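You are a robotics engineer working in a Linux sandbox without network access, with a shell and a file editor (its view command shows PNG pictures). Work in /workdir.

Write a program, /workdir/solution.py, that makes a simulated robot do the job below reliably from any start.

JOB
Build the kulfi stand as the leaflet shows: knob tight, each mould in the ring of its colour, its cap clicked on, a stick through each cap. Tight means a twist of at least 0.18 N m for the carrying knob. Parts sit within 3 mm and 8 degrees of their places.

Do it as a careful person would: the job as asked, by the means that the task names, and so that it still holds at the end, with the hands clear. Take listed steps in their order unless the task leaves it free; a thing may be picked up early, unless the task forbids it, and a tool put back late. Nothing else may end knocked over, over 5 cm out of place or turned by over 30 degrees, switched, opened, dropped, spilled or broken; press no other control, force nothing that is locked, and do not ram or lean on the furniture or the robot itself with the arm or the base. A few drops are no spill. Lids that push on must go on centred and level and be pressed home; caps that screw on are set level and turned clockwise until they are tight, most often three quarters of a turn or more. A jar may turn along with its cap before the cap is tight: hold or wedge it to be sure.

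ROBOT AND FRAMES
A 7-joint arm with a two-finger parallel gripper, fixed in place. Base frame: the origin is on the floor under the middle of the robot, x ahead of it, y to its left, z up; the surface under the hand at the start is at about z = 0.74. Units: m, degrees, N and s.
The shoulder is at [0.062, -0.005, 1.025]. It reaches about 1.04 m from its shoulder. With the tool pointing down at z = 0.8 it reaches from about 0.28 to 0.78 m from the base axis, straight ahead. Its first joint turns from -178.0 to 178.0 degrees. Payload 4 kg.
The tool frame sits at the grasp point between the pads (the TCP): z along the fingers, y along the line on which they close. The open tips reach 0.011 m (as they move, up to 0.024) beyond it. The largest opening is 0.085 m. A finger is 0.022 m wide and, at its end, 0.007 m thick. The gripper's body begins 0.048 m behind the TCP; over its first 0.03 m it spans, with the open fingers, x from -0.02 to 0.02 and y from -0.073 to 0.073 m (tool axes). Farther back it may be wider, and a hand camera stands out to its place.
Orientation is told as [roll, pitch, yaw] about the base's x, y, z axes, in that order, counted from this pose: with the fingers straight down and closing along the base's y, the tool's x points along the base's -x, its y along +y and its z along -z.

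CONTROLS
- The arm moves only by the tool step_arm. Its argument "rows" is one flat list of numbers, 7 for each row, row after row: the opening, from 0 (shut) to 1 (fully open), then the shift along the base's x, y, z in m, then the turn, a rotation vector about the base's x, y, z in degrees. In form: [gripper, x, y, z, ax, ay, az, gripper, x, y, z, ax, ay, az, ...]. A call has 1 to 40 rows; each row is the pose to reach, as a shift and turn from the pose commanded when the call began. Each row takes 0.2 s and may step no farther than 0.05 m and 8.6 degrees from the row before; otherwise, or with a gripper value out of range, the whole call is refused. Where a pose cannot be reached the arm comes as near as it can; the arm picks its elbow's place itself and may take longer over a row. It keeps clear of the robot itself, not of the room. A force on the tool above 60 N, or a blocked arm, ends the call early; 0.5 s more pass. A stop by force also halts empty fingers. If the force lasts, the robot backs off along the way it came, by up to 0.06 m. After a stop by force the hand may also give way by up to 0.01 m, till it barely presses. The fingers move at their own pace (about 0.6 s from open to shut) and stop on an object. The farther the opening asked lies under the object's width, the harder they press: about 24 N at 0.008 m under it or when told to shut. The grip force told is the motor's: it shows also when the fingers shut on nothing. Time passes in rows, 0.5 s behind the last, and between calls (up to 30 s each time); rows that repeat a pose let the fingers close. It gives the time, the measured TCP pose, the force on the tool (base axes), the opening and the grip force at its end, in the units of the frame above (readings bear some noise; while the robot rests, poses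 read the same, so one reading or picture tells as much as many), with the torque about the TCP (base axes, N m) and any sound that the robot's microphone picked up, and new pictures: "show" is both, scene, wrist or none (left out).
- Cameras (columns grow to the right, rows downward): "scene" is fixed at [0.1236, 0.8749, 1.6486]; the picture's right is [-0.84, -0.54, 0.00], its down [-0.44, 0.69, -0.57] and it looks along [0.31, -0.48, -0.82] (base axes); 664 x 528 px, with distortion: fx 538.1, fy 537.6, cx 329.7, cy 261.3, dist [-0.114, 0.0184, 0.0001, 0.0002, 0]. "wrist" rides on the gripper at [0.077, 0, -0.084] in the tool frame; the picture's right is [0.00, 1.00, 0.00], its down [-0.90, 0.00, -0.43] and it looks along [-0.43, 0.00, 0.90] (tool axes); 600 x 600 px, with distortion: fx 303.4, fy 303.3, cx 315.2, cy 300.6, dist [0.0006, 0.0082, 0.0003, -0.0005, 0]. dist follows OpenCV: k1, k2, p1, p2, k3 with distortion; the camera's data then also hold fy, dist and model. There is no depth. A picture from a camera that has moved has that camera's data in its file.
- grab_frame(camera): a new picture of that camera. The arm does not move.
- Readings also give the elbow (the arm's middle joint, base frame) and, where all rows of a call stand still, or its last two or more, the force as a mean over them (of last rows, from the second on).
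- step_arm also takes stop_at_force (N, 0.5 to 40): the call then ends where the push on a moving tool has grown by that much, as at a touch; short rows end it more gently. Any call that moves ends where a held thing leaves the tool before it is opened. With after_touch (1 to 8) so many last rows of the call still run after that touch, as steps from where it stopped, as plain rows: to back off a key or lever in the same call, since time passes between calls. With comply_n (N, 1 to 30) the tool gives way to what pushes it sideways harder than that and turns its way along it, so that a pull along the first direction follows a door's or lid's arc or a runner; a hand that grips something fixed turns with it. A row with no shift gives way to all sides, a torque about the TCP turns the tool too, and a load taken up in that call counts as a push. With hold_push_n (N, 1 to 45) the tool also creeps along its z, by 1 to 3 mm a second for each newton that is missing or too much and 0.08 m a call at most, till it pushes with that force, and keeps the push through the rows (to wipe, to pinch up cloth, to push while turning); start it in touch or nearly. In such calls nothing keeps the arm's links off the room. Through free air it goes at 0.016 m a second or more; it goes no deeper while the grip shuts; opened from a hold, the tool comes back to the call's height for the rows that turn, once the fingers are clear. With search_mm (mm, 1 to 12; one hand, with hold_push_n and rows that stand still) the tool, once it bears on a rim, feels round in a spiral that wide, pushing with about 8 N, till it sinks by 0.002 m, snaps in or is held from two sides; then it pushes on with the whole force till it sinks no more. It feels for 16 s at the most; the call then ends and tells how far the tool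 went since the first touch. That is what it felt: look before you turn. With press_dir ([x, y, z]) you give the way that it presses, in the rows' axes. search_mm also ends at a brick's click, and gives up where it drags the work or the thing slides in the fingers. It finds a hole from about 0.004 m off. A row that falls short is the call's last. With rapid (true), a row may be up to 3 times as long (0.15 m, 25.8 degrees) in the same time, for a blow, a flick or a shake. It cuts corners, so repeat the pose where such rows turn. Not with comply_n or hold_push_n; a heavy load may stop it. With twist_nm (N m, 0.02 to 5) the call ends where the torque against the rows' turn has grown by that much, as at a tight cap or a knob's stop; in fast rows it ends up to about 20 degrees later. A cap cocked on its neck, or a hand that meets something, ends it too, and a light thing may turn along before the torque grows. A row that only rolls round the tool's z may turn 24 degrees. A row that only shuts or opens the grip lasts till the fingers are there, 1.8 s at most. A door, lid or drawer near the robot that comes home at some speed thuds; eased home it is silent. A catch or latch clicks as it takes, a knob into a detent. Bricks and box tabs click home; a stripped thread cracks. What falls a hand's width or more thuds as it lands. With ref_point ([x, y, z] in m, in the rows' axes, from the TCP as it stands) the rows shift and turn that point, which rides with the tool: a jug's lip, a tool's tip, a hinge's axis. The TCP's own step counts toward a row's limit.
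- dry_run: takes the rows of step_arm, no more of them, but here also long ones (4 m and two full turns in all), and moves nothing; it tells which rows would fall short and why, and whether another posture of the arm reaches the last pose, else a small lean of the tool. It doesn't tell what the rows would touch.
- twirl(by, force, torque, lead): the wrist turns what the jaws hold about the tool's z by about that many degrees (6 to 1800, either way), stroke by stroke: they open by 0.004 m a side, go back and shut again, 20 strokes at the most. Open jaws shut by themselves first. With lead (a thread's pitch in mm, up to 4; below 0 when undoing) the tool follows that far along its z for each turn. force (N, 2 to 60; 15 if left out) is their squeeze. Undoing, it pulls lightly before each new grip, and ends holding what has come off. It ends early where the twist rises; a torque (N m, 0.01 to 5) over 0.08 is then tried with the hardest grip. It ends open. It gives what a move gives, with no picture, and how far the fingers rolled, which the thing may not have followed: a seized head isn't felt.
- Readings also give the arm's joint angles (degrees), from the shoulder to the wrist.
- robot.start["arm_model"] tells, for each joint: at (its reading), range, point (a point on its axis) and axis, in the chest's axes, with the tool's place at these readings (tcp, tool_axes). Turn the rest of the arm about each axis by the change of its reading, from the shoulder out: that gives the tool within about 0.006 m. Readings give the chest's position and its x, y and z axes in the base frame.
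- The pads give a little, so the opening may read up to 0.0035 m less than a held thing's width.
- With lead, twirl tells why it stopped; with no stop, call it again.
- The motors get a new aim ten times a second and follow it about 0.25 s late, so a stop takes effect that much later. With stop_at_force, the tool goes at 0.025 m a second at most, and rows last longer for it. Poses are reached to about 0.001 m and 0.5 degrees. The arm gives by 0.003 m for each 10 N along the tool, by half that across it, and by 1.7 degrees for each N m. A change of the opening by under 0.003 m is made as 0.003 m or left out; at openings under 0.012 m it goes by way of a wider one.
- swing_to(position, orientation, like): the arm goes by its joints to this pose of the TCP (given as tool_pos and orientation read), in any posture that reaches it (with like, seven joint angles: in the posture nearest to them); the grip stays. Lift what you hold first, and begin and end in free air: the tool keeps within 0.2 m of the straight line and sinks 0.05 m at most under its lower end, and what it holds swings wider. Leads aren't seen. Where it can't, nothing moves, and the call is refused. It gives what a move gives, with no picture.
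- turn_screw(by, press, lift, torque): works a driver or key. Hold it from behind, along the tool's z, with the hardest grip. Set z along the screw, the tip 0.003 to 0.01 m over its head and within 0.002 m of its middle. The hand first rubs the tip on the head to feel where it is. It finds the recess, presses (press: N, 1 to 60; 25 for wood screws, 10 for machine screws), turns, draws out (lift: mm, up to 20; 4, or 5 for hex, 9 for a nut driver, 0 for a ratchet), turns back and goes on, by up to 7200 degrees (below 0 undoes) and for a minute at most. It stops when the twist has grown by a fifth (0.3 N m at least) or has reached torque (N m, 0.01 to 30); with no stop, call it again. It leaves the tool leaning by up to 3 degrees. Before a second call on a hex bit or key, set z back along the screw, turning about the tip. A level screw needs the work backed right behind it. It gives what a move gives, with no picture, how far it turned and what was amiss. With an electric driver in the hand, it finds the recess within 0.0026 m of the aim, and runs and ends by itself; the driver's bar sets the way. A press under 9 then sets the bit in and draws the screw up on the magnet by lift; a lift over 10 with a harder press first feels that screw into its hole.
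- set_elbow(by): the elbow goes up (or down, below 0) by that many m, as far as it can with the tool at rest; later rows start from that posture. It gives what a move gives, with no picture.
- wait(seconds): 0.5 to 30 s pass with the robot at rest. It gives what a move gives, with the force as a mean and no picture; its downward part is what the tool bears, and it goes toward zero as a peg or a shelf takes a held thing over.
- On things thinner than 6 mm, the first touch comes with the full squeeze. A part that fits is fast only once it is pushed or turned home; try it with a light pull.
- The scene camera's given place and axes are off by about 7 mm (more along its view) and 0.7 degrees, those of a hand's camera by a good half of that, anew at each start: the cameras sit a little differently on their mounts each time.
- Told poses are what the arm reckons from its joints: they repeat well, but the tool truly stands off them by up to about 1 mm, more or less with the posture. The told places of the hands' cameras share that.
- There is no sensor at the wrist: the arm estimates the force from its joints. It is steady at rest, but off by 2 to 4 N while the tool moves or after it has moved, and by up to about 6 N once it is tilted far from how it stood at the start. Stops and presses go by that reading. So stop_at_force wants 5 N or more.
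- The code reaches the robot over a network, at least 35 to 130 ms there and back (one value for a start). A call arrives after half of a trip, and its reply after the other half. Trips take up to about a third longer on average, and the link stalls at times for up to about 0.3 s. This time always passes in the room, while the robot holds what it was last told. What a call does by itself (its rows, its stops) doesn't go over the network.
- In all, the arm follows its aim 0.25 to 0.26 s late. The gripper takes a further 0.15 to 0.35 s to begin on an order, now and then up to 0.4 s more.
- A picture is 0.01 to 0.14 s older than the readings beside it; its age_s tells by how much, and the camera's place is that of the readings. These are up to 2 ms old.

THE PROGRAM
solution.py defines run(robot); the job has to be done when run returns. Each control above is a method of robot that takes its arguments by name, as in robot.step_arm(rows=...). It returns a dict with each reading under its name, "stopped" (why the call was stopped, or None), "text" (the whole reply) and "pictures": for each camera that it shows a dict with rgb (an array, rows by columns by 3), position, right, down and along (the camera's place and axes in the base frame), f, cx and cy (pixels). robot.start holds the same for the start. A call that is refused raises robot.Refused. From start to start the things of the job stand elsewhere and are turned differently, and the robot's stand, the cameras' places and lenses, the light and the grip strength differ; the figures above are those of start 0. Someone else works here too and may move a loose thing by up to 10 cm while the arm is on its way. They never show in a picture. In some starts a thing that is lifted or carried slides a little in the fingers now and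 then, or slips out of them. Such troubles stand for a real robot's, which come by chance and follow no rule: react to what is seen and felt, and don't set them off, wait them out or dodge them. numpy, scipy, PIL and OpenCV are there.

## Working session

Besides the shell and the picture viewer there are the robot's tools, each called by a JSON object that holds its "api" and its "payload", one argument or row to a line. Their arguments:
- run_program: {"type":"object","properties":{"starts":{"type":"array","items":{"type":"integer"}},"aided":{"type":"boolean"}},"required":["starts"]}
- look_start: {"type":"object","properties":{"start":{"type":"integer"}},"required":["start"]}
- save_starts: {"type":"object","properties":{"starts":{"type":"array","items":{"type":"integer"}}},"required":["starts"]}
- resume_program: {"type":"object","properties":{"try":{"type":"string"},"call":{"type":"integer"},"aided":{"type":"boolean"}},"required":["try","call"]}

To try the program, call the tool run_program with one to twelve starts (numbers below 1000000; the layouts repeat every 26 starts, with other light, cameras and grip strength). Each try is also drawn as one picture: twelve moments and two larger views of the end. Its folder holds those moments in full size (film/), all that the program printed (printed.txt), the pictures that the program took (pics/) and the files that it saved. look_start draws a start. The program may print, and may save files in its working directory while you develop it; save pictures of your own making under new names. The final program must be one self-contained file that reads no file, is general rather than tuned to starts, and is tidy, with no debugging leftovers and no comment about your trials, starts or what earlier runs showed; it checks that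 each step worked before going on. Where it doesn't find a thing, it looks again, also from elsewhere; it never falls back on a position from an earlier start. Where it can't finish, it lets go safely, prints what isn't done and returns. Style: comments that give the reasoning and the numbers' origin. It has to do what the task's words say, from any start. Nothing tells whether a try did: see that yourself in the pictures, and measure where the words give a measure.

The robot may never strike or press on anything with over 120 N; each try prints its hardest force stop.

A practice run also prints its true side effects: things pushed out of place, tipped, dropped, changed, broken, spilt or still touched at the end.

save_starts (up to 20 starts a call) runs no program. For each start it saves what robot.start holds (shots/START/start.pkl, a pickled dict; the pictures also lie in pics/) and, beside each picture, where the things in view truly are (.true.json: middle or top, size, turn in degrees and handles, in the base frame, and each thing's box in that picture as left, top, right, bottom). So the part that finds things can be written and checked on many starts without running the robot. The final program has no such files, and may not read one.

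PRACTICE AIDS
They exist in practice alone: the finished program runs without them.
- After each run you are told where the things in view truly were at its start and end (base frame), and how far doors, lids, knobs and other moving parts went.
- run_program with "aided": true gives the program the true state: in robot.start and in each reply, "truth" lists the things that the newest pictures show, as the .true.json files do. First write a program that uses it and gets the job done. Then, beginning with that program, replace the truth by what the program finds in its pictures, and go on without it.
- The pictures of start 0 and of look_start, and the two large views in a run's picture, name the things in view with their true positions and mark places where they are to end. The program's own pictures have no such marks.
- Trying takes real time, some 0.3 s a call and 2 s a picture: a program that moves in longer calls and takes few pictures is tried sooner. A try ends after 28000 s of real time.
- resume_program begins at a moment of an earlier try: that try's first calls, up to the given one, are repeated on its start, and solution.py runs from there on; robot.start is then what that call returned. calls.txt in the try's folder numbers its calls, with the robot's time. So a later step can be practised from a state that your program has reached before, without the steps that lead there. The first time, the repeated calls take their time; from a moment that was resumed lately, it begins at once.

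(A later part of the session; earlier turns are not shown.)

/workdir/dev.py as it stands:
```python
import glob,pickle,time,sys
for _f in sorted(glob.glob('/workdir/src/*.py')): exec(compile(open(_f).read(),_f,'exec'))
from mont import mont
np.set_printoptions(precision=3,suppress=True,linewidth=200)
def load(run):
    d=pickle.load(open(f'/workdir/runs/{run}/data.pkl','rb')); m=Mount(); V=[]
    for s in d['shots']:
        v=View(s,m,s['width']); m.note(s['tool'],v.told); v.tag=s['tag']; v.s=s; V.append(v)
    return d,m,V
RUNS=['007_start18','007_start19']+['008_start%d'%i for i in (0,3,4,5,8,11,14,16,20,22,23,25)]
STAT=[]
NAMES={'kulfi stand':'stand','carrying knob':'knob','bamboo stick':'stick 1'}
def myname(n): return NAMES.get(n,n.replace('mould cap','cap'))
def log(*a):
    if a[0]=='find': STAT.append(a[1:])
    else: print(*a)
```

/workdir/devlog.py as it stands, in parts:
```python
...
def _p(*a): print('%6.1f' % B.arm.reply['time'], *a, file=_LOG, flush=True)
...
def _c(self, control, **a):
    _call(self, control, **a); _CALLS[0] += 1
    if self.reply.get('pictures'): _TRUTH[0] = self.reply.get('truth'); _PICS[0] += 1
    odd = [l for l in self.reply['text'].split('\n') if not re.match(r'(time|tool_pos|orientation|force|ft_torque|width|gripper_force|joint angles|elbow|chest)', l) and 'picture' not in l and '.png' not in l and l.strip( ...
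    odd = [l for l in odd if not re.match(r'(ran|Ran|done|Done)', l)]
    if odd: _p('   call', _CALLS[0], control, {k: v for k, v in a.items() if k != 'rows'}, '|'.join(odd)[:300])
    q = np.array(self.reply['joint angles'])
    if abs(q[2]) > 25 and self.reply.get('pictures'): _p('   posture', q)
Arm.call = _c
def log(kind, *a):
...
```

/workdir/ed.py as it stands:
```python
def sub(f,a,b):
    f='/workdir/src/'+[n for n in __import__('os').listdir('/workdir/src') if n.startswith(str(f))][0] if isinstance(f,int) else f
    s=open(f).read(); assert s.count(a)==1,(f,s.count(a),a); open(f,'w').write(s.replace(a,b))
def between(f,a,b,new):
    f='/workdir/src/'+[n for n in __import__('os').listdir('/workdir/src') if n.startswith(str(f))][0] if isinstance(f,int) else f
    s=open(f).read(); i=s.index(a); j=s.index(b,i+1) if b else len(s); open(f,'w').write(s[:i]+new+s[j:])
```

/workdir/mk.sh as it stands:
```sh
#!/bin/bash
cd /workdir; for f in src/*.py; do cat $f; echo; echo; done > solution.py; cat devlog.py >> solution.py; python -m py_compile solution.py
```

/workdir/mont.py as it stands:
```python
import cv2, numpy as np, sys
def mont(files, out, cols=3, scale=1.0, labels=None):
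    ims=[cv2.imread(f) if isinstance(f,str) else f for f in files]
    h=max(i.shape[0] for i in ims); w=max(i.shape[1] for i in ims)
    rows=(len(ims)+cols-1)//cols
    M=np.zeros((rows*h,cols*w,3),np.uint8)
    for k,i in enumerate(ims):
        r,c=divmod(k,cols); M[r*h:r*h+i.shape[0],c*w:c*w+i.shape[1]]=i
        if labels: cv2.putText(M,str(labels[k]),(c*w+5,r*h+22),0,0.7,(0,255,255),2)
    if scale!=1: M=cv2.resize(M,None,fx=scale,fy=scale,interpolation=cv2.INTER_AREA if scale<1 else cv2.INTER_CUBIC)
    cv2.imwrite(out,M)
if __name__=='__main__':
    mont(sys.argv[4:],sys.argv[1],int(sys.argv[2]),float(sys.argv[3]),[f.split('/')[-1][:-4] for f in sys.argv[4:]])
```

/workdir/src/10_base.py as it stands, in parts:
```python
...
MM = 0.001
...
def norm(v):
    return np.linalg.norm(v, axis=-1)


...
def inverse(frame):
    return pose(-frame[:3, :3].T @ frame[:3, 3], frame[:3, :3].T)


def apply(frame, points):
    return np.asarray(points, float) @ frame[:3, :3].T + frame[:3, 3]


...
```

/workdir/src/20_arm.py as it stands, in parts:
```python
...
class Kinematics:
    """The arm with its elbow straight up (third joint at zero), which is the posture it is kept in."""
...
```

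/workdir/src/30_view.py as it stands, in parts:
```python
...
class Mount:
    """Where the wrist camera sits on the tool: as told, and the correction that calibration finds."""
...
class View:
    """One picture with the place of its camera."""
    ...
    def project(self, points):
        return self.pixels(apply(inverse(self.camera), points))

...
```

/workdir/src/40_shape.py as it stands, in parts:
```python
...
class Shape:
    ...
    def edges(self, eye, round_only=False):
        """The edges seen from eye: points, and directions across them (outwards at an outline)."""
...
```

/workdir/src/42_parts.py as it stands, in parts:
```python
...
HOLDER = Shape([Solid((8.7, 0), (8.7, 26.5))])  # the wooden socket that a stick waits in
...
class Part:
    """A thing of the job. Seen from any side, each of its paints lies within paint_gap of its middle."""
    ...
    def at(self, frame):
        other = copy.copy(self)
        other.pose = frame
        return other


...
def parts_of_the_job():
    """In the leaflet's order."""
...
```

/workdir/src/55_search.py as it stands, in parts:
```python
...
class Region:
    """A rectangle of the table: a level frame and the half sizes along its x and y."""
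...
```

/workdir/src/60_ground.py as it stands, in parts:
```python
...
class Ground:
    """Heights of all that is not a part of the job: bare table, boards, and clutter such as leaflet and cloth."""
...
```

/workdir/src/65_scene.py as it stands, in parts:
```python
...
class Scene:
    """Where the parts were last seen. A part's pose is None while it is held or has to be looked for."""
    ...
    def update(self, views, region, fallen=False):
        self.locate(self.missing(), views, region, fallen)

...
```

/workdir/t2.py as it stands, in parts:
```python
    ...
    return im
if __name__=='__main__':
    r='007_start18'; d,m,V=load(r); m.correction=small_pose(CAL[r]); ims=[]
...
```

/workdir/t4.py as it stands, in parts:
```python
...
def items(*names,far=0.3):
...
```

```bash
cd /workdir && for s in 0 1 4; do echo "## $s"; grep -v " find " runs/009_start$s/log.txt | grep -v "^ *File\|^    [a-z~_B]" | cut -c1-220; done; grep -c find runs/009_start*/log.txt; grep "find.*plate" runs/009_start1/log.txt;  grep "find" runs/009_start0/log.txt | tail -14
```

```text
## 0
  15.6    call 2 step_arm {} joints allow a turn about the tool's z of: [170.0, -310.0]
  16.4    call 3 step_arm {'show': 'wrist'} mean force: [-0.27, 1.5, 1.02]|joints allow a turn about the tool's z of: [170.0, -310.0]
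  22.7    call 4 step_arm {} joints allow a turn about the tool's z of: [320.0, -170.0]
  23.5    call 5 step_arm {'show': 'wrist'} mean force: [0.04, 3.34, -0.22]|joints allow a turn about the tool's z of: [320.0, -170.0]
  23.5    posture [-52.7  22.1 -41.5 123.7 -41.9  14.5 121.5]
  29.5    call 6 step_arm {} mean force: [-0.09, 0.39, -0.43]|joints allow a turn about the tool's z of: [150.0, -320.0]
  30.4    call 7 step_arm {'show': 'wrist'} mean force: [0.23, 0.3, -0.44]|joints allow a turn about the tool's z of: [150.0, -320.0]
  30.4    posture [ 92.6  40.2  71.4 112.5 -33.9  25.4 -57.3]
  31.6    call 8 step_arm {} joints allow a turn about the tool's z of: [150.0, -310.0]
  38.2    call 9 step_arm {} mean force: [-0.08, 1.51, -0.52]|joints allow a turn about the tool's z of: [300.0, -130.0]
  39.0    call 10 step_arm {'show': 'wrist'} mean force: [-0.12, 1.32, -0.52]|joints allow a turn about the tool's z of: [300.0, -130.0]
  45.5    call 11 step_arm {} joints allow a turn about the tool's z of: [110.0, -250.0]
  46.3    call 12 step_arm {'show': 'wrist'} mean force: [0.07, 2.1, -0.02]|joints allow a turn about the tool's z of: [110.0, -250.0]
  46.3    posture [ 78.7  70.   48.5  23.6 -10.8  83.9 -64.7]
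  47.6    call 13 step_arm {} joints allow a turn about the tool's z of: [110.0, -240.0]
  50.6    call 14 step_arm {} mean force: [-1.42, 1.69, 1.09]|joints allow a turn about the tool's z of: [180.0, -170.0]
  51.4    call 15 step_arm {'show': 'wrist'} mean force: [-1.2, 1.6, 1.16]|joints allow a turn about the tool's z of: [180.0, -170.0]
  52.5    call 16 step_arm {} joints allow a turn about the tool's z of: [180.0, -170.0]
  55.7    call 17 step_arm {} mean force: [0.8, -0.51, 0.81]|joints allow a turn about the tool's z of: [120.0, -240.0]
  56.5    call 18 step_arm {'show': 'wrist'} mean force: [0.75, -0.63, 1.23]|joints allow a turn about the tool's z of: [120.0, -240.0]
  56.5    posture [ 41.9  62.4  33.8  21.7 -28.6 100.1 -58.9]
  61.9    call 19 step_arm {} mean force: [-0.93, 1.04, -0.38]|joints allow a turn about the tool's z of: [250.0, -110.0]
  62.7    call 20 step_arm {'show': 'wrist'} mean force: [-1.06, 1.0, -0.64]|joints allow a turn about the tool's z of: [250.0, -110.0]
  63.8    call 21 step_arm {} joints allow a turn about the tool's z of: [250.0, -110.0]
  67.0    call 22 step_arm {} mean force: [-0.44, 1.87, -0.1]|joints allow a turn about the tool's z of: [210.0, -180.0]
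  67.8    call 23 step_arm {'show': 'wrist'} mean force: [-0.24, 2.02, -0.23]|joints allow a turn about the tool's z of: [210.0, -180.0]
  67.8    posture [ 17.2  43.6  36.6  63.7 -21.9  83.1  15.2]
  70.4    call 24 step_arm {} joints allow a turn about the tool's z of: [160.0, -220.0]
  71.2    call 25 step_arm {'show': 'wrist'} mean force: [-0.08, 0.07, 0.99]|joints allow a turn about the tool's z of: [160.0, -220.0]
  71.2    posture [  6.4  54.2  47.8  47.1 -29.8  94.6 -28. ]
 102.3    call 26 step_arm {} joints allow a turn about the tool's z of: [160.0, -220.0]
 106.1    call 27 step_arm {} mean force: [0.84, 3.41, 0.9]|joints allow a turn about the tool's z of: [170.0, -310.0]
 106.9    call 28 step_arm {'show': 'wrist'} mean force: [1.04, 2.94, 1.55]|joints allow a turn about the tool's z of: [170.0, -310.0]
 106.9    posture [ 27.7  17.7  55.  118.7 -49.6  29.9 -25.2]
 113.0    call 29 step_arm {} joints allow a turn about the tool's z of: [320.0, -30.0]
 113.8    call 30 step_arm {'show': 'wrist'} mean force: [-1.03, 2.35, 0.71]|joints allow a turn about the tool's z of: [320.0, -30.0]
 119.8    call 31 step_arm {} joints allow a turn about the tool's z of: [150.0, -310.0]
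 120.7    call 32 step_arm {'show': 'wrist'} mean force: [0.99, 2.19, 1.33]|joints allow a turn about the tool's z of: [150.0, -310.0]
 120.7    posture [ 96.7  46.5  81.2 112.3 -48.2  32.5 -43.7]
 121.9    call 33 step_arm {} joints allow a turn about the tool's z of: [150.0, -300.0]
 128.5    call 34 step_arm {} mean force: [0.52, 1.57, 0.04]|joints allow a turn about the tool's z of: [300.0, -120.0]
 129.4    call 35 step_arm {'show': 'wrist'} mean force: [0.65, 1.2, 0.06]|joints allow a turn about the tool's z of: [300.0, -120.0]
 129.4    posture [58.4 33.9 28.  81.  -6.5 45.8 88.8]
 136.0    call 36 step_arm {} joints allow a turn about the tool's z of: [120.0, -250.0]
 136.8    call 37 step_arm {'show': 'wrist'} mean force: [1.29, 1.18, -1.59]|joints allow a turn about the tool's z of: [120.0, -250.0]
 136.8    posture [ 83.7  69.8  62.   30.7 -23.   79.8 -60.8]
 137.9    call 38 step_arm {} joints allow a turn about the tool's z of: [120.0, -240.0]
 140.9    call 39 step_arm {} mean force: [-1.42, 2.83, -0.96]|joints allow a turn about the tool's z of: [190.0, -170.0]
 141.7    call 40 step_arm {'show': 'wrist'} mean force: [-1.57, 3.22, -1.35]|joints allow a turn about the tool's z of: [190.0, -170.0]
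 141.7    posture [ 48.   60.   33.3  32.1 -43.7  82.1  11.7]
 142.8    call 41 step_arm {} joints allow a turn about the tool's z of: [190.0, -170.0]
 145.6    call 42 step_arm {} mean force: [0.06, 1.85, 0.07]|joints allow a turn about the tool's z of: [130.0, -220.0]
 146.4    call 43 step_arm {'show': 'wrist'} mean force: [-0.14, 1.58, -0.17]|joints allow a turn about the tool's z of: [130.0, -220.0]
 146.4    posture [ 42.4  63.5  45.5  20.4 -40.5 102.8 -44.4]
 151.5    call 44 step_arm {} joints allow a turn about the tool's z of: [250.0, -110.0]
 152.3    call 45 step_arm {'show': 'wrist'} mean force: [0.36, 1.27, -0.98]|joints allow a turn about the tool's z of: [250.0, -110.0]
 152.3    posture [ 16.   57.4  31.6  34.1 -32.  102.9  74.6]
 153.4    call 46 step_arm {} joints allow a turn about the tool's z of: [250.0, -110.0]
 156.6    call 47 step_arm {} mean force: [1.55, 0.47, -1.23]|joints allow a turn about the tool's z of: [210.0, -170.0]
 157.4    call 48 step_arm {'show': 'wrist'} mean force: [1.47, 0.47, -1.0]|joints allow a turn about the tool's z of: [210.0, -170.0]
 157.4    posture [ 24.4  47.3  53.2  64.2 -33.3  86.8  22.5]
 160.1    call 49 step_arm {} joints allow a turn about the tool's z of: [160.0, -220.0]
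 160.9    call 50 step_arm {'show': 'wrist'} mean force: [0.75, 1.02, 1.45]|joints allow a turn about the tool's z of: [160.0, -220.0]
 160.9    posture [ 10.3  56.9  61.8  48.  -40.5  98.3 -22.4]
 168.9    call 51 step_arm {} joints allow a turn about the tool's z of: [230.0, -230.0]
 169.7    call 52 step_arm {'show': 'wrist'} mean force: [-0.42, 2.45, 0.46]|joints allow a turn about the tool's z of: [230.0, -230.0]
 169.7    posture [ 29.8  37.9  42.3  95.5 -56.9  28.3  46.4]
 172.0    call 53 step_arm {} mean force: [-0.25, 2.11, 0.62]|joints allow a turn about the tool's z of: [230.0, -230.0]
 172.8    call 54 step_arm {'show': 'wrist'} mean force: [-0.24, 2.35, 0.44]|joints allow a turn about the tool's z of: [230.0, -230.0]
 172.8    posture [ 13.2  37.3  39.7  96.  -65.9  31.7  54.5]
 175.1    call 55 step_arm {} mean force: [-0.47, 1.85, -0.26]|joints allow a turn about the tool's z of: [230.0, -220.0]
 175.9    call 56 step_arm {'show': 'wrist'} mean force: [-0.58, 2.0, -0.1]|joints allow a turn about the tool's z of: [230.0, -220.0]
 175.9    posture [ -1.9  42.5  41.   86.4 -67.4  41.   49.6]
 176.9    call 57 step_arm {} joints allow a turn about the tool's z of: [220.0, -220.0]
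 179.3    call 58 step_arm {} mean force: [0.78, 0.66, -0.98]|joints allow a turn about the tool's z of: [220.0, -210.0]
 180.2    call 59 step_arm {'show': 'wrist'} mean force: [1.2, 0.67, -0.97]|joints allow a turn about the tool's z of: [220.0, -210.0]
 180.2    posture [  2.9  43.4  58.9  81.  -40.3  64.3  30. ]
 181.2    call 60 step_arm {} joints allow a turn about the tool's z of: [220.0, -210.0]
 184.2    call 61 step_arm {} mean force: [-0.73, 0.46, -0.63]|joints allow a turn about the tool's z of: [250.0, -180.0]
 185.0    call 62 step_arm {'show': 'wrist'} mean force: [-0.71, 0.67, -0.59]|joints allow a turn about the tool's z of: [250.0, -180.0]
 185.0    posture [ 11.5  30.1  74.3 106.9 -24.7  62.8  29.1]
 186.1    call 63 step_arm {} joints allow a turn about the tool's z of: [250.0, -180.0]
 188.7    call 64 step_arm {} mean force: [0.2, 0.6, 0.56]|joints allow a turn about the tool's z of: [270.0, -170.0]
 189.5    call 65 step_arm {'show': 'wrist'} mean force: [0.72, 0.95, 0.58]|joints allow a turn about the tool's z of: [270.0, -170.0]
 189.5    posture [ 58.4  13.5  89.3 122.1 -11.6  58.6  18.7]
 191.9    call 66 step_arm {} mean force: [1.25, -0.83, -0.69]|joints allow a turn about the tool's z of: [270.0, -160.0]
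 192.8    call 67 step_arm {'show': 'wrist'} mean force: [1.33, -1.14, -0.71]|joints allow a turn about the tool's z of: [270.0, -160.0]
 192.8    posture [ 89.4   7.1  86.4 122.9 -11.2  58.9  16.6]
 195.4    call 68 step_arm {} joints allow a turn about the tool's z of: [250.0, -160.0]
 196.2    call 69 step_arm {'show': 'wrist'} mean force: [1.15, -0.31, 0.63]|joints allow a turn about the tool's z of: [250.0, -160.0]
 196.2    posture [ 82.5  21.   62.  109.8 -28.4  64.5  30.9]
 198.9    call 70 step_arm {} joints allow a turn about the tool's z of: [220.0, -220.0]
 199.7    call 71 step_arm {'show': 'wrist'} mean force: [-0.01, 0.63, 1.2]|joints allow a turn about the tool's z of: [220.0, -220.0]
 199.7    posture [ 80.2  37.7  50.9  83.4 -39.6  74.8  29.5]
 202.3    call 72 step_arm {} joints allow a turn about the tool's z of: [190.0, -170.0]
 203.2    call 73 step_arm {'show': 'wrist'} mean force: [-0.04, 0.77, 0.45]|joints allow a turn about the tool's z of: [190.0, -170.0]
 203.2    posture [ 69.6  60.6  42.   29.5 -46.6  93.8  10.9]
 205.2    call 74 step_arm {} joints allow a turn about the tool's z of: [180.0, -170.0]
 206.0    call 75 step_arm {'show': 'wrist'} mean force: [-1.36, 0.65, 0.86]|joints allow a turn about the tool's z of: [180.0, -170.0]
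 206.0    posture [ 72.5  64.9  42.2  24.6 -51.4  80.   10.7]
 208.7    call 76 step_arm {} joints allow a turn about the tool's z of: [180.0, -170.0]
 209.5    call 77 step_arm {'show': 'wrist'} mean force: [0.97, 3.05, 0.81]|joints allow a turn about the tool's z of: [180.0, -170.0]
 209.5    posture [ 72.   70.1  55.7  26.3 -41.1  57.8   8.3]
 211.5    call 78 step_arm {} joints allow a turn about the tool's z of: [180.0, -170.0]
 212.3    call 79 step_arm {'show': 'wrist'} mean force: [1.02, 4.21, -0.6]|joints allow a turn about the tool's z of: [180.0, -170.0]
 212.3    posture [ 60.3  71.3  51.6  21.2 -43.5  57.5   7. ]
 212.3    surveyed F [ 0.9  4.2 -0.6]
 212.3 == drip dish final cost 3.3 slant 30 w 27/41 tcp [-7.  0. 31.] call 79
 231.2    call 80 step_arm {} joints allow a turn about the tool's z of: [140.0, -220.0]
 232.1    call 81 step_arm {'show': 'wrist'} mean force: [1.64, 0.92, 2.09]|joints allow a turn about the tool's z of: [140.0, -220.0]
 232.1    posture [ 59.8  74.2  62.8  34.7 -42.8  62.8 -33.5]
 232.1    close pic 34 [-0.4  0.2 -0.7  0.   0.  -0.1] sup 0.63 seen 0.80 err [ 0.   0.  -0.5] tilt 0.0/0
 233.3    call 82 step_arm {} joints allow a turn about the tool's z of: [140.0, -230.0]
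 234.2    call 83 step_arm {'show': 'wrist'} mean force: [-0.34, 1.59, 0.94]|joints allow a turn about the tool's z of: [140.0, -230.0]
 234.2    posture [ 60.5  78.   61.   37.2 -43.1  57.3 -33.9]
 234.2    close pic 35 [-0.5 -0.3 -3.6  0.   0.   0.3] sup 0.69 seen 1.52 err [-0.4 -0.3 -4.1] tilt 0.0/0
 236.0    call 84 step_arm {'stop_at_force': 7.0} joints allow a turn about the tool's z of: [140.0, -230.0]
 236.0    at grasp [0.01 0.36 1.68] F [0.  1.7 4. ]
 237.9    call 85 step_arm {} mean force: [0.34, 2.29, 4.74]|joints allow a turn about the tool's z of: [140.0, -230.0]
 237.9    closed 27.9 22.7 F [1.  3.  5.1]
 239.5    call 86 step_arm {} joints allow a turn about the tool's z of: [140.0, -220.0]
 241.1    call 87 step_arm {} joints allow a turn about the tool's z of: [140.0, -220.0]|stopped in row 6: the held thing left the tool; the commanded pose is now the measured one
 241.1 Traceback (most recent call last):
         ~~~~^^^^^^^
<run_path>.Setback: the arm stopped short (stopped in row 6: the held thing left the tool; the commanded pose is now the measured one)

 241.1 END calls 87 pics 35 cpu 56
## 1
  14.0    call 2 step_arm {} joints allow a turn about the tool's z of: [160.0, -300.0]
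  14.7    call 3 step_arm {'show': 'wrist'} mean force: [-0.57, -2.37, 0.21]|joints allow a turn about the tool's z of: [160.0, -300.0]
  14.7    posture [ -5.1  20.7  34.5 107.4 -43.6  37.2 -32.3]
  20.7    call 4 step_arm {} joints allow a turn about the tool's z of: [320.0, -160.0]
  21.5    call 5 step_arm {'show': 'wrist'} mean force: [-0.12, -0.52, 0.29]|joints allow a turn about the tool's z of: [320.0, -160.0]
  22.4    call 6 step_arm {} joints allow a turn about the tool's z of: [320.0, -160.0]
  28.4    call 7 step_arm {} mean force: [0.93, -1.52, 1.09]|joints allow a turn about the tool's z of: [150.0, -320.0]
  29.2    call 8 step_arm {'show': 'wrist'} mean force: [0.91, -1.68, 1.67]|joints allow a turn about the tool's z of: [150.0, -320.0]
  29.2    posture [ 86.1  30.1  71.2 121.3 -30.   19.5 -60. ]
  30.4    call 9 step_arm {} joints allow a turn about the tool's z of: [150.0, -310.0]
  37.2    call 10 step_arm {} mean force: [-0.31, -1.56, 0.51]|joints allow a turn about the tool's z of: [320.0, -140.0]
  37.9    call 11 step_arm {'show': 'wrist'} mean force: [-0.28, -1.78, 0.67]|joints allow a turn about the tool's z of: [320.0, -140.0]
  44.3    call 12 step_arm {} joints allow a turn about the tool's z of: [130.0, -270.0]
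  45.1    call 13 step_arm {'show': 'wrist'} mean force: [1.19, -0.64, 1.08]|joints allow a turn about the tool's z of: [130.0, -270.0]
  45.1    posture [ 90.9  56.6  52.7  64.5  -9.   60.9 -63. ]
  46.3    call 14 step_arm {} joints allow a turn about the tool's z of: [130.0, -270.0]
  49.2    call 15 step_arm {} mean force: [0.19, -0.52, 0.05]|joints allow a turn about the tool's z of: [180.0, -170.0]
  50.0    call 16 step_arm {'show': 'wrist'} mean force: [0.32, -0.82, -0.24]|joints allow a turn about the tool's z of: [180.0, -170.0]
  51.0    call 17 step_arm {} joints allow a turn about the tool's z of: [180.0, -170.0]
  54.1    call 18 step_arm {} mean force: [-0.03, 0.0, 0.75]|joints allow a turn about the tool's z of: [120.0, -240.0]
  54.9    call 19 step_arm {'show': 'wrist'} mean force: [-0.22, -0.5, 0.19]|joints allow a turn about the tool's z of: [120.0, -240.0]
  54.9    posture [ 36.6  60.7  35.1  25.9 -27.1 104.2 -56.7]
  60.3    call 20 step_arm {} joints allow a turn about the tool's z of: [260.0, -110.0]
  61.0    call 21 step_arm {'show': 'wrist'} mean force: [0.12, 1.27, 0.65]|joints allow a turn about the tool's z of: [260.0, -110.0]
  62.0    call 22 step_arm {} joints allow a turn about the tool's z of: [260.0, -110.0]
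  65.2    call 23 step_arm {} mean force: [-0.08, 0.03, 0.91]|joints allow a turn about the tool's z of: [210.0, -180.0]
  65.9    call 24 step_arm {'show': 'wrist'} mean force: [-0.23, -0.02, 0.98]|joints allow a turn about the tool's z of: [210.0, -180.0]
  65.9    posture [  8.5  42.4  35.5  66.  -19.3  80.2  14.6]
  68.5    call 25 step_arm {} joints allow a turn about the tool's z of: [150.0, -220.0]
  69.3    call 26 step_arm {'show': 'wrist'} mean force: [0.87, -0.07, -0.45]|joints allow a turn about the tool's z of: [150.0, -220.0]
  69.3    posture [ -6.2  58.7  45.9  35.4 -29.2  99.8 -31.1]
  69.3    surveyed F [ 1.1  0.  -0.3]
  69.3 == drip dish final cost 3.2 slant -30 w 27/41 tcp [-0. -7. 31.] call 26
 106.5    call 27 step_arm {} joints allow a turn about the tool's z of: [80.0, -280.0]
 107.2    call 28 step_arm {'show': 'wrist'} mean force: [0.7, -0.11, 1.97]|joints allow a turn about the tool's z of: [80.0, -280.0]
 107.2    posture [ 29.9  67.4  30.3  38.6 -58.8  74.2 -94.8]
 107.2    confirm holder plate [0.77 0.25] pic 11 err [ 1.2 -0.4  0.8] tilt 10.6/11
 107.2    close pic 11 [-0.6 -0.2 -0.5  0.   0.  -0.2] sup 0.63 seen 1.00 err [ 1.1 -0.1 -0.9] tilt 0.0/0
 108.5    call 29 step_arm {} joints allow a turn about the tool's z of: [80.0, -280.0]
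 109.2    call 30 step_arm {'show': 'wrist'} mean force: [-0.4, -0.47, 1.33]|joints allow a turn about the tool's z of: [80.0, -280.0]
 109.2    posture [ 29.9  70.8  28.6  41.1 -59.6  69.4 -91.1]
 109.2    close pic 12 [-0.2 -0.5  0.8  0.   0.  -0.5] sup 0.55 seen 1.88 err [ 0.9 -0.6 -0.1] tilt 0.0/0
 111.0    call 31 step_arm {'stop_at_force': 7.0} joints allow a turn about the tool's z of: [80.0, -280.0]
 111.0    at grasp [ 0.23  0.3  -0.33] F [ 0.3 -0.5  1.6]
 112.6    call 32 step_arm {} mean force: [0.68, -0.09, 0.67]|joints allow a turn about the tool's z of: [80.0, -280.0]
 112.6    closed 27.9 21.8 F [ 0.8 -0.1  0.4]
 114.3    call 33 step_arm {} joints allow a turn about the tool's z of: [80.0, -280.0]
 116.8    call 34 step_arm {} joints allow a turn about the tool's z of: [70.0, -280.0]
 124.6    call 35 step_arm {} joints allow a turn about the tool's z of: [260.0, -110.0]
 125.4    call 36 step_arm {'show': 'wrist'} mean force: [1.49, 0.61, -0.75]|joints allow a turn about the tool's z of: [260.0, -110.0]
 125.4    posture [39.1 61.2 33.4 37.7 -0.5 95.7 72.4]
 125.4    held pic 13 [-0.  -0.2  0.3  0.1 -0.  -0.1] sup 0.49 seen 0.73 err [ 0.2 -1.6 -0.3] tilt 0.1/0
 125.4    stand pic 13 [-0.5  0.7 -0.2  0.   0.   1. ] sup 0.49 seen 0.55 err [ 0.1 -0.3 -0.5] tilt 0.0/0
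 125.4    carrier pic 13 [-0.  -0.1 -0.2  0.   0.   1.1] sup 0.49 seen 0.56 err [ 0.1 -0.5 -0.7] tilt 0.0/0
 126.7    call 37 step_arm {} joints allow a turn about the tool's z of: [260.0, -110.0]
 127.5    call 38 step_arm {'show': 'wrist'} mean force: [1.01, -0.22, 0.38]|joints allow a turn about the tool's z of: [260.0, -110.0]
 127.5    posture [41.4 63.9 34.7 36.  -2.7 95.3 71.6]
 127.5    held pic 14 [-0.  -0.2  0.2  0.1 -0.  -0.1] sup 0.49 seen 0.73 err [ 0.1 -1.3 -0.2] tilt 0.1/1
 127.5    stand pic 14 [0.5 0.6 0.9 0.  0.  2.9] sup 0.47 seen 0.78 err [0.5 0.1 0.2] tilt 0.0/0
 127.5    carrier pic 14 [-0.   0.   0.1  0.   0.   0.5] sup 0.47 seen 0.79 err [0.5 0.1 0.3] tilt 0.0/0
 128.3    call 39 step_arm {} joints allow a turn about the tool's z of: [270.0, -110.0]
 133.1    call 40 step_arm {'stop_at_force': 7.0} joints allow a turn about the tool's z of: [270.0, -110.0]
 133.1    lowered 71.0 [ 0.25 -0.24 70.28] F [ 0.8 -0.6 -0.6]
 133.9    call 41 step_arm {'show': 'wrist'} mean force: [0.8, -0.58, -0.64]|joints allow a turn about the tool's z of: [270.0, -110.0]
 133.9    posture [43.2 65.3 33.1 44.8 -1.7 84.3 71.9]
 133.9    held pic 15 [ 0.  -0.2  0.2  0.  -0.1 -0. ] sup 0.47 seen 0.73 err [-0.1 -1.  -0.3] tilt 0.1/1
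 133.9    stand pic 15 [ 0.2 -0.2 -0.6  0.   0.  -1.6] sup 0.48 seen 0.59 err [ 0.7 -0.1 -0.3] tilt 0.0/0
 133.9    carrier pic 15 [ 0.  -0.  -0.1  0.   0.  -0.6] sup 0.47 seen 0.58 err [ 0.8 -0.1 -0.3] tilt 0.0/0
 134.7    call 42 step_arm {} joints allow a turn about the tool's z of: [260.0, -120.0]
 137.8    call 43 step_arm {'stop_at_force': 7.0} joints allow a turn about the tool's z of: [260.0, -120.0]
 137.8    lowered 54.0 [ 0.82 -0.24 53.34] F [ 0.7 -0.5  1.1]
 138.6    call 44 step_arm {'show': 'wrist'} mean force: [0.74, -0.45, 1.19]|joints allow a turn about the tool's z of: [260.0, -120.0]
 138.6    posture [42.5 67.4 32.8 43.4 -2.4 84.6 69.7]
 138.6    held pic 16 [-0.  -0.2  0.2  0.  -0.1 -0.1] sup 0.45 seen 0.73 err [ 0.5 -1.4 -0.1] tilt 0.1/1
 138.6    stand pic 16 [-0.3 -0.1 -0.1  0.   0.  -0.8] sup 0.53 seen 0.71 err [ 0.5 -0.2 -0.4] tilt 0.0/0
 138.6    carrier pic 16 [-0.   0.1  0.   0.   0.  -0. ] sup 0.54 seen 0.71 err [ 0.5 -0.  -0.4] tilt 0.0/0
 139.5    call 45 step_arm {} joints allow a turn about the tool's z of: [260.0, -120.0]
 142.3    call 46 step_arm {'stop_at_force': 7.0} joints allow a turn about the tool's z of: [260.0, -120.0]|stopped in row 12: the force on the tool changed by as much as was asked; the commanded pose now lies on the ro
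 142.3    lowered 4.0 [-0.09 -0.68 47.33] F [ 0.8 -0.3 -0.6]
 143.7    call 47 step_arm {'stop_at_force': 7.0} joints allow a turn about the tool's z of: [260.0, -120.0]|stopped in row 4: the force on the tool changed by as much as was asked; the commanded pose now lies on the row
 143.7    lowered -5.0 [ 0.31 -0.28 48.43] F [ 1.2 -1.4  0.7]
 144.4    call 48 step_arm {} joints allow a turn about the tool's z of: [260.0, -120.0]
 145.8    call 49 step_arm {} mean force: [1.27, -0.64, 0.29]|joints allow a turn about the tool's z of: [260.0, -120.0]
 147.0    call 50 step_arm {} joints allow a turn about the tool's z of: [260.0, -120.0]
 147.7    call 51 step_arm {'show': 'wrist'} mean force: [1.01, -0.01, 0.64]|joints allow a turn about the tool's z of: [260.0, -120.0]
 147.7    posture [42.1 66.5 32.3 41.2 -1.6 87.8 69.5]
 147.7    placed [-0.3  0.5 49.7] err [ 0.1  0.5 47. ] tilt 0.7/0
 147.7 == holder plate final cost inf  call 51
 147.7 Traceback (most recent call last):
         ~~~~^^^^^^^
<run_path>.Setback: there is no way to grip the holder plate

 147.7 END calls 51 pics 17 cpu 50
## 4
  13.6    call 2 step_arm {} joints allow a turn about the tool's z of: [160.0, -310.0]
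  14.3    call 3 step_arm {'show': 'wrist'} mean force: [2.12, 0.26, 0.63]|joints allow a turn about the tool's z of: [160.0, -310.0]
  14.3    posture [ -4.9  19.4  27.5 108.8 -38.7  32.1 -36.8]
  20.3    call 4 step_arm {} joints allow a turn about the tool's z of: [320.0, -160.0]
  21.1    call 5 step_arm {'show': 'wrist'} mean force: [1.7, 1.03, 2.09]|joints allow a turn about the tool's z of: [320.0, -160.0]
  22.0    call 6 step_arm {} joints allow a turn about the tool's z of: [320.0, -160.0]
  28.0    call 7 step_arm {} mean force: [1.44, -0.71, 1.46]|joints allow a turn about the tool's z of: [150.0, -320.0]
  28.7    call 8 step_arm {'show': 'wrist'} mean force: [2.14, -0.82, 1.7]|joints allow a turn about the tool's z of: [150.0, -320.0]
  28.7    posture [ 85.9  33.9  69.8 117.1 -32.   21.5 -58.4]
  29.9    call 9 step_arm {} joints allow a turn about the tool's z of: [150.0, -310.0]
  36.7    call 10 step_arm {} mean force: [0.82, -0.93, -1.0]|joints allow a turn about the tool's z of: [310.0, -130.0]
  37.4    call 11 step_arm {'show': 'wrist'} mean force: [0.84, -0.81, -1.71]|joints allow a turn about the tool's z of: [310.0, -130.0]
  43.8    call 12 step_arm {} joints allow a turn about the tool's z of: [130.0, -260.0]
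  44.5    call 13 step_arm {'show': 'wrist'} mean force: [0.0, 0.36, -0.43]|joints allow a turn about the tool's z of: [130.0, -260.0]
  44.5    posture [ 86.5  60.5  51.6  53.4 -10.2  66.4 -62.8]
  45.7    call 14 step_arm {} joints allow a turn about the tool's z of: [130.0, -260.0]
  48.8    call 15 step_arm {} mean force: [0.81, 0.37, 0.91]|joints allow a turn about the tool's z of: [180.0, -170.0]
  49.6    call 16 step_arm {'show': 'wrist'} mean force: [2.71, 0.58, 0.89]|joints allow a turn about the tool's z of: [180.0, -170.0]
  50.5    call 17 step_arm {} joints allow a turn about the tool's z of: [180.0, -170.0]
  53.7    call 18 step_arm {} mean force: [0.78, -0.16, 0.23]|joints allow a turn about the tool's z of: [120.0, -240.0]
  54.4    call 19 step_arm {'show': 'wrist'} mean force: [0.61, 0.63, -0.34]|joints allow a turn about the tool's z of: [120.0, -240.0]
  54.4    posture [ 39.2  59.7  35.4  28.7 -27.4  99.1 -56.6]
  59.8    call 20 step_arm {} mean force: [1.37, 0.0, 0.06]|joints allow a turn about the tool's z of: [260.0, -110.0]
  60.5    call 21 step_arm {'show': 'wrist'} mean force: [1.38, 0.48, 0.23]|joints allow a turn about the tool's z of: [260.0, -110.0]
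  61.5    call 22 step_arm {} joints allow a turn about the tool's z of: [260.0, -110.0]
  64.7    call 23 step_arm {} mean force: [1.28, -0.86, 0.32]|joints allow a turn about the tool's z of: [210.0, -180.0]
  65.4    call 24 step_arm {'show': 'wrist'} mean force: [1.42, -0.92, 0.29]|joints allow a turn about the tool's z of: [210.0, -180.0]
  65.4    posture [ 10.6  44.6  35.7  61.7 -20.2  83.   13.8]
  68.0    call 25 step_arm {} joints allow a turn about the tool's z of: [150.0, -220.0]
  68.7    call 26 step_arm {'show': 'wrist'} mean force: [1.92, 0.83, 1.51]|joints allow a turn about the tool's z of: [150.0, -220.0]
  68.7    posture [ -3.7  58.8  45.4  34.5 -29.6  99.9 -31.4]
  68.7    surveyed F [1.8 0.8 1.5]
  68.7 == drip dish final cost 3.2 slant -30 w 27/41 tcp [-0. -7. 31.] call 26
 105.5    call 27 step_arm {} joints allow a turn about the tool's z of: [80.0, -280.0]
 106.2    call 28 step_arm {'show': 'wrist'} mean force: [0.59, 1.05, -0.78]|joints allow a turn about the tool's z of: [80.0, -280.0]
 106.2    posture [ 29.   67.3  30.3  38.7 -58.7  75.1 -92.8]
 106.2    close pic 11 [-0.3  0.6 -0.7  0.   0.  -0.2] sup 0.64 seen 1.00 err [-0.   0.7 -1.2] tilt 0.0/0
 107.5    call 29 step_arm {} joints allow a turn about the tool's z of: [80.0, -280.0]
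 108.3    call 30 step_arm {'show': 'wrist'} mean force: [0.22, 0.9, 0.19]|joints allow a turn about the tool's z of: [80.0, -280.0]
 108.3    posture [ 29.   70.9  28.5  40.9 -59.7  70.4 -89.7]
 108.3    close pic 12 [-0.1 -0.2  0.5  0.   0.  -0.1] sup 0.54 seen 1.89 err [-0.1  0.5 -0.7] tilt 0.0/0
 110.1    call 31 step_arm {'stop_at_force': 7.0} joints allow a turn about the tool's z of: [90.0, -280.0]
 110.1    at grasp [-0.61 -0.32  0.3 ] F [1.5 0.6 0.9]
 111.5    call 32 step_arm {} mean force: [1.56, 1.13, 1.13]|joints allow a turn about the tool's z of: [90.0, -280.0]
 111.5    closed 28.0 25.4 F [1.6 1.3 1.2]
 113.0    call 33 step_arm {} joints allow a turn about the tool's z of: [80.0, -280.0]|stopped in row 5: the held thing left the tool; the commanded pose is now the measured one
 113.0 Traceback (most recent call last):
         ~~~~^^^^^^^
<run_path>.Setback: the drip dish is not in the fingers

 113.0 END calls 33 pics 12 cpu 36
runs/009_start0/log.txt:26
runs/009_start1/log.txt:24
runs/009_start4/log.txt:24
  69.3 find holder plate [0.48 0.79 1.   1.93] [519. 573. 765.] 11
  69.3 find holder plate [0.48 0.8  1.   1.93] [519. 573. 765.] 11
  71.2 find yellow mould [0.44 0.72 0.98 3.61] [501.   8. 787.] 0
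  71.2 find red mould [0.42 0.78 1.   5.11] [715.  16. 786.] 0
  71.2 find blue cap [0.33 0.78 1.   5.68] [630.  16. 760.] 0
  71.2 find green cap [0.33 0.77 1.   5.  ] [630.  87. 760.] 0
  71.2 find yellow cap [0.33 0.75 1.   3.  ] [ 802. -100.  750.] 0
  71.2 find red cap [0.33 0.74 1.   5.89] [641. 160. 760.] 0
  71.2 find stand [0.43 0.68 1.   3.39] [629. 312. 808.] 0
  71.2 find stick for the blue cap [0.33 0.86 1.   3.17] [530. 157. 812.] 0
  71.2 find stick for the green cap [0.26 0.82 1.   3.  ] [530. 122. 812.] 0
  71.2 find stick for the yellow cap [0.25 0.76 1.   3.03] [530.  52. 813.] 0
  71.2 find stick for the red cap [0.21 0.8  1.   2.14] [530.  87. 812.] 0
  71.2 find spacer tube [0.42 0.72 0.99 5.61] [570. 181. 771.] 0
 160.9 find knob [0.2  0.76 0.66 4.26] [483. 138. 766.] 0
 212.3 find knob [0.21 0.71 0.68 4.51] [483. 138. 766.] 0
```

```bash
cd /workdir && python - <<'EOF'
from ed import *
sub('devlog.py',"(time|tool_pos|","(time|mean force|joints allow|tool_pos|")
sub('devlog.py',"""    q = np.array(self.reply['joint angles'])
    if abs(q[2]) > 25 and self.reply.get('pictures'): _p('   posture', q)
""","")
sub('devlog.py',"control, {k: v for k, v in a.items() if k != 'rows'}, '|'.join(odd)[:300])","'|'.join(odd).replace('the force on the tool changed by as much as was asked','FORCE').split('; the commanded pose')[0][:300])")
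EOF
cat > rv.py <<'EOF'
from dev import *
from t2 import overlay
class Run:
    def __init__(s,name):
        s.dir=sorted(glob.glob(f'/workdir/runs/{name}' if '_' in name else f'/workdir/runs/*_start{name}'))[-1]; s.d=d=pickle.load(open(s.dir+'/dev.pkl','rb')); s.m=Mount(); s.m.__dict__.update(d['mount']); s.K=Kinematics(d['start']); s.V={}
    def meta(s,n): return [v for v in s.d['views'] if v['n']==n][0]
    def view(s,n):
        if n not in s.V:
            v=s.meta(n); s.V[n]=View(v|dict(rgb=cv2.imread(s.dir+'/pics/%03d_wrist.png'%v['call'])[...,::-1]),s.m,v['width'])
        return s.V[n]
    def scene(s,n):
        v=s.meta(n); S=Scene()
        for p,T in zip(S.parts,v['poses']): p.pose=T
        S.built=[p for nm in v['built'] for p in S.parts if p.name==nm]; S.holders=[Part('holder',HOLDER).at(T) for T in v['holders']]
        g=s.d['ground']
        if g: G=Ground.__new__(Ground); G.__dict__.update(g); G.region=Region(g['region']['frame'],g['region']['half']); S.ground=G
        S.area=Region(s.d['area']['frame'],s.d['area']['half']); S.by={p.name:p for p in S.parts}; return S
    def draw(s,n,size=600,centre=None,half=None,kinds=None,dots=True):
        v=s.view(n); by={p.name:p for p in parts_of_the_job()}; sn=[x for x in s.d['snaps'] if x[1]==n and (kinds is None or x[0] in kinds)]
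        if half is None: c,h=np.array([300,300.]),300
        else:
            c3=apply(sn[-1][3],by[sn[-1][2]].shape.middle if centre is None else np.array(centre)*MM); c=v.project(c3); h=half*MM*v.focal[0]/norm(c3-v.eye)
        k=size/2/h; M=np.array([[k,0,size/2-k*c[0]],[0,k,size/2-k*c[1]]]); im=cv2.warpAffine(v.rgb[...,::-1].copy(),M,(size,size),flags=cv2.INTER_CUBIC)
        im=cv2.convertScaleAbs(im,alpha=235/max(np.percentile(im,97),30))
        for j,(kind,_,name,T) in enumerate(sn if dots else []):
            p,a=by[name].shape.edges(apply(inverse(T),v.eye))
            for q in v.project(apply(T,p))*k+M[:,2]:
                if np.isfinite(q).all() and abs(q).max()<9999: cv2.circle(im,(int(q[0]*16),int(q[1]*16)),16,(255,0,255) if kind=='held' else (0,255,0),-1,cv2.LINE_AA,4)
        cv2.putText(im,str(n),(5,20),0,.6,(0,255,255),2); return im
if __name__=='__main__':
    R=Run(sys.argv[1]); ns=sys.argv[2:]; mont([R.draw(int(n),600 if len(ns)<3 else 480) for n in ns],'v/a.png',min(3,len(ns)))
EOF
ls runs/009_start1/pics | tail -4; tail -5 runs/009_start1/calls.txt | cut -c1-400; python - <<'EOF'
from rv import *
A,B=Run('0'),Run('1')
mont([A.draw(35,520,half=90),B.draw(12,520,half=90),B.draw(13,520),B.draw(16,520),B.draw(13,520,(0,0,45),60,['carrier']),B.draw(16,520,(0,0,15),35,['held'])],'v/a.png',3)
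EOF
```

```text
057_wrist.json
057_wrist.png
065_wrist.json
065_wrist.png
47 143.7 s step_arm
48 144.4 s step_arm
49 145.8 s step_arm
50 147.0 s step_arm
51 147.7 s step_arm[ WARN:0@0.345] global loadsave.cpp:275 findDecoder imread_('/workdir/runs/009_start0/pics/083_wrist.png'): can't open/read file: check file path/integrity
Traceback (most recent call last):
  File "<stdin>", line 3, in <module>
  File "/workdir/rv.py", line 19, in draw
    v=s.view(n); by={p.name:p for p in parts_of_the_job()}; sn=[x for x in s.d['snaps'] if x[1]==n and (kinds is None or x[0] in kinds)]
  File "/workdir/rv.py", line 9, in view
    v=s.meta(n); s.V[n]=View(v|dict(rgb=cv2.imread(s.dir+'/pics/%03d_wrist.png'%v['call'])[...,::-1]),s.m,v['width'])
                                        ~~~~~~~~~~~~~~~~~~~~~~~~~~~~~~~~~~~~~~~~~~~~~~~~~~^^^^^^^^^^
TypeError: 'NoneType' object is not subscriptable
```

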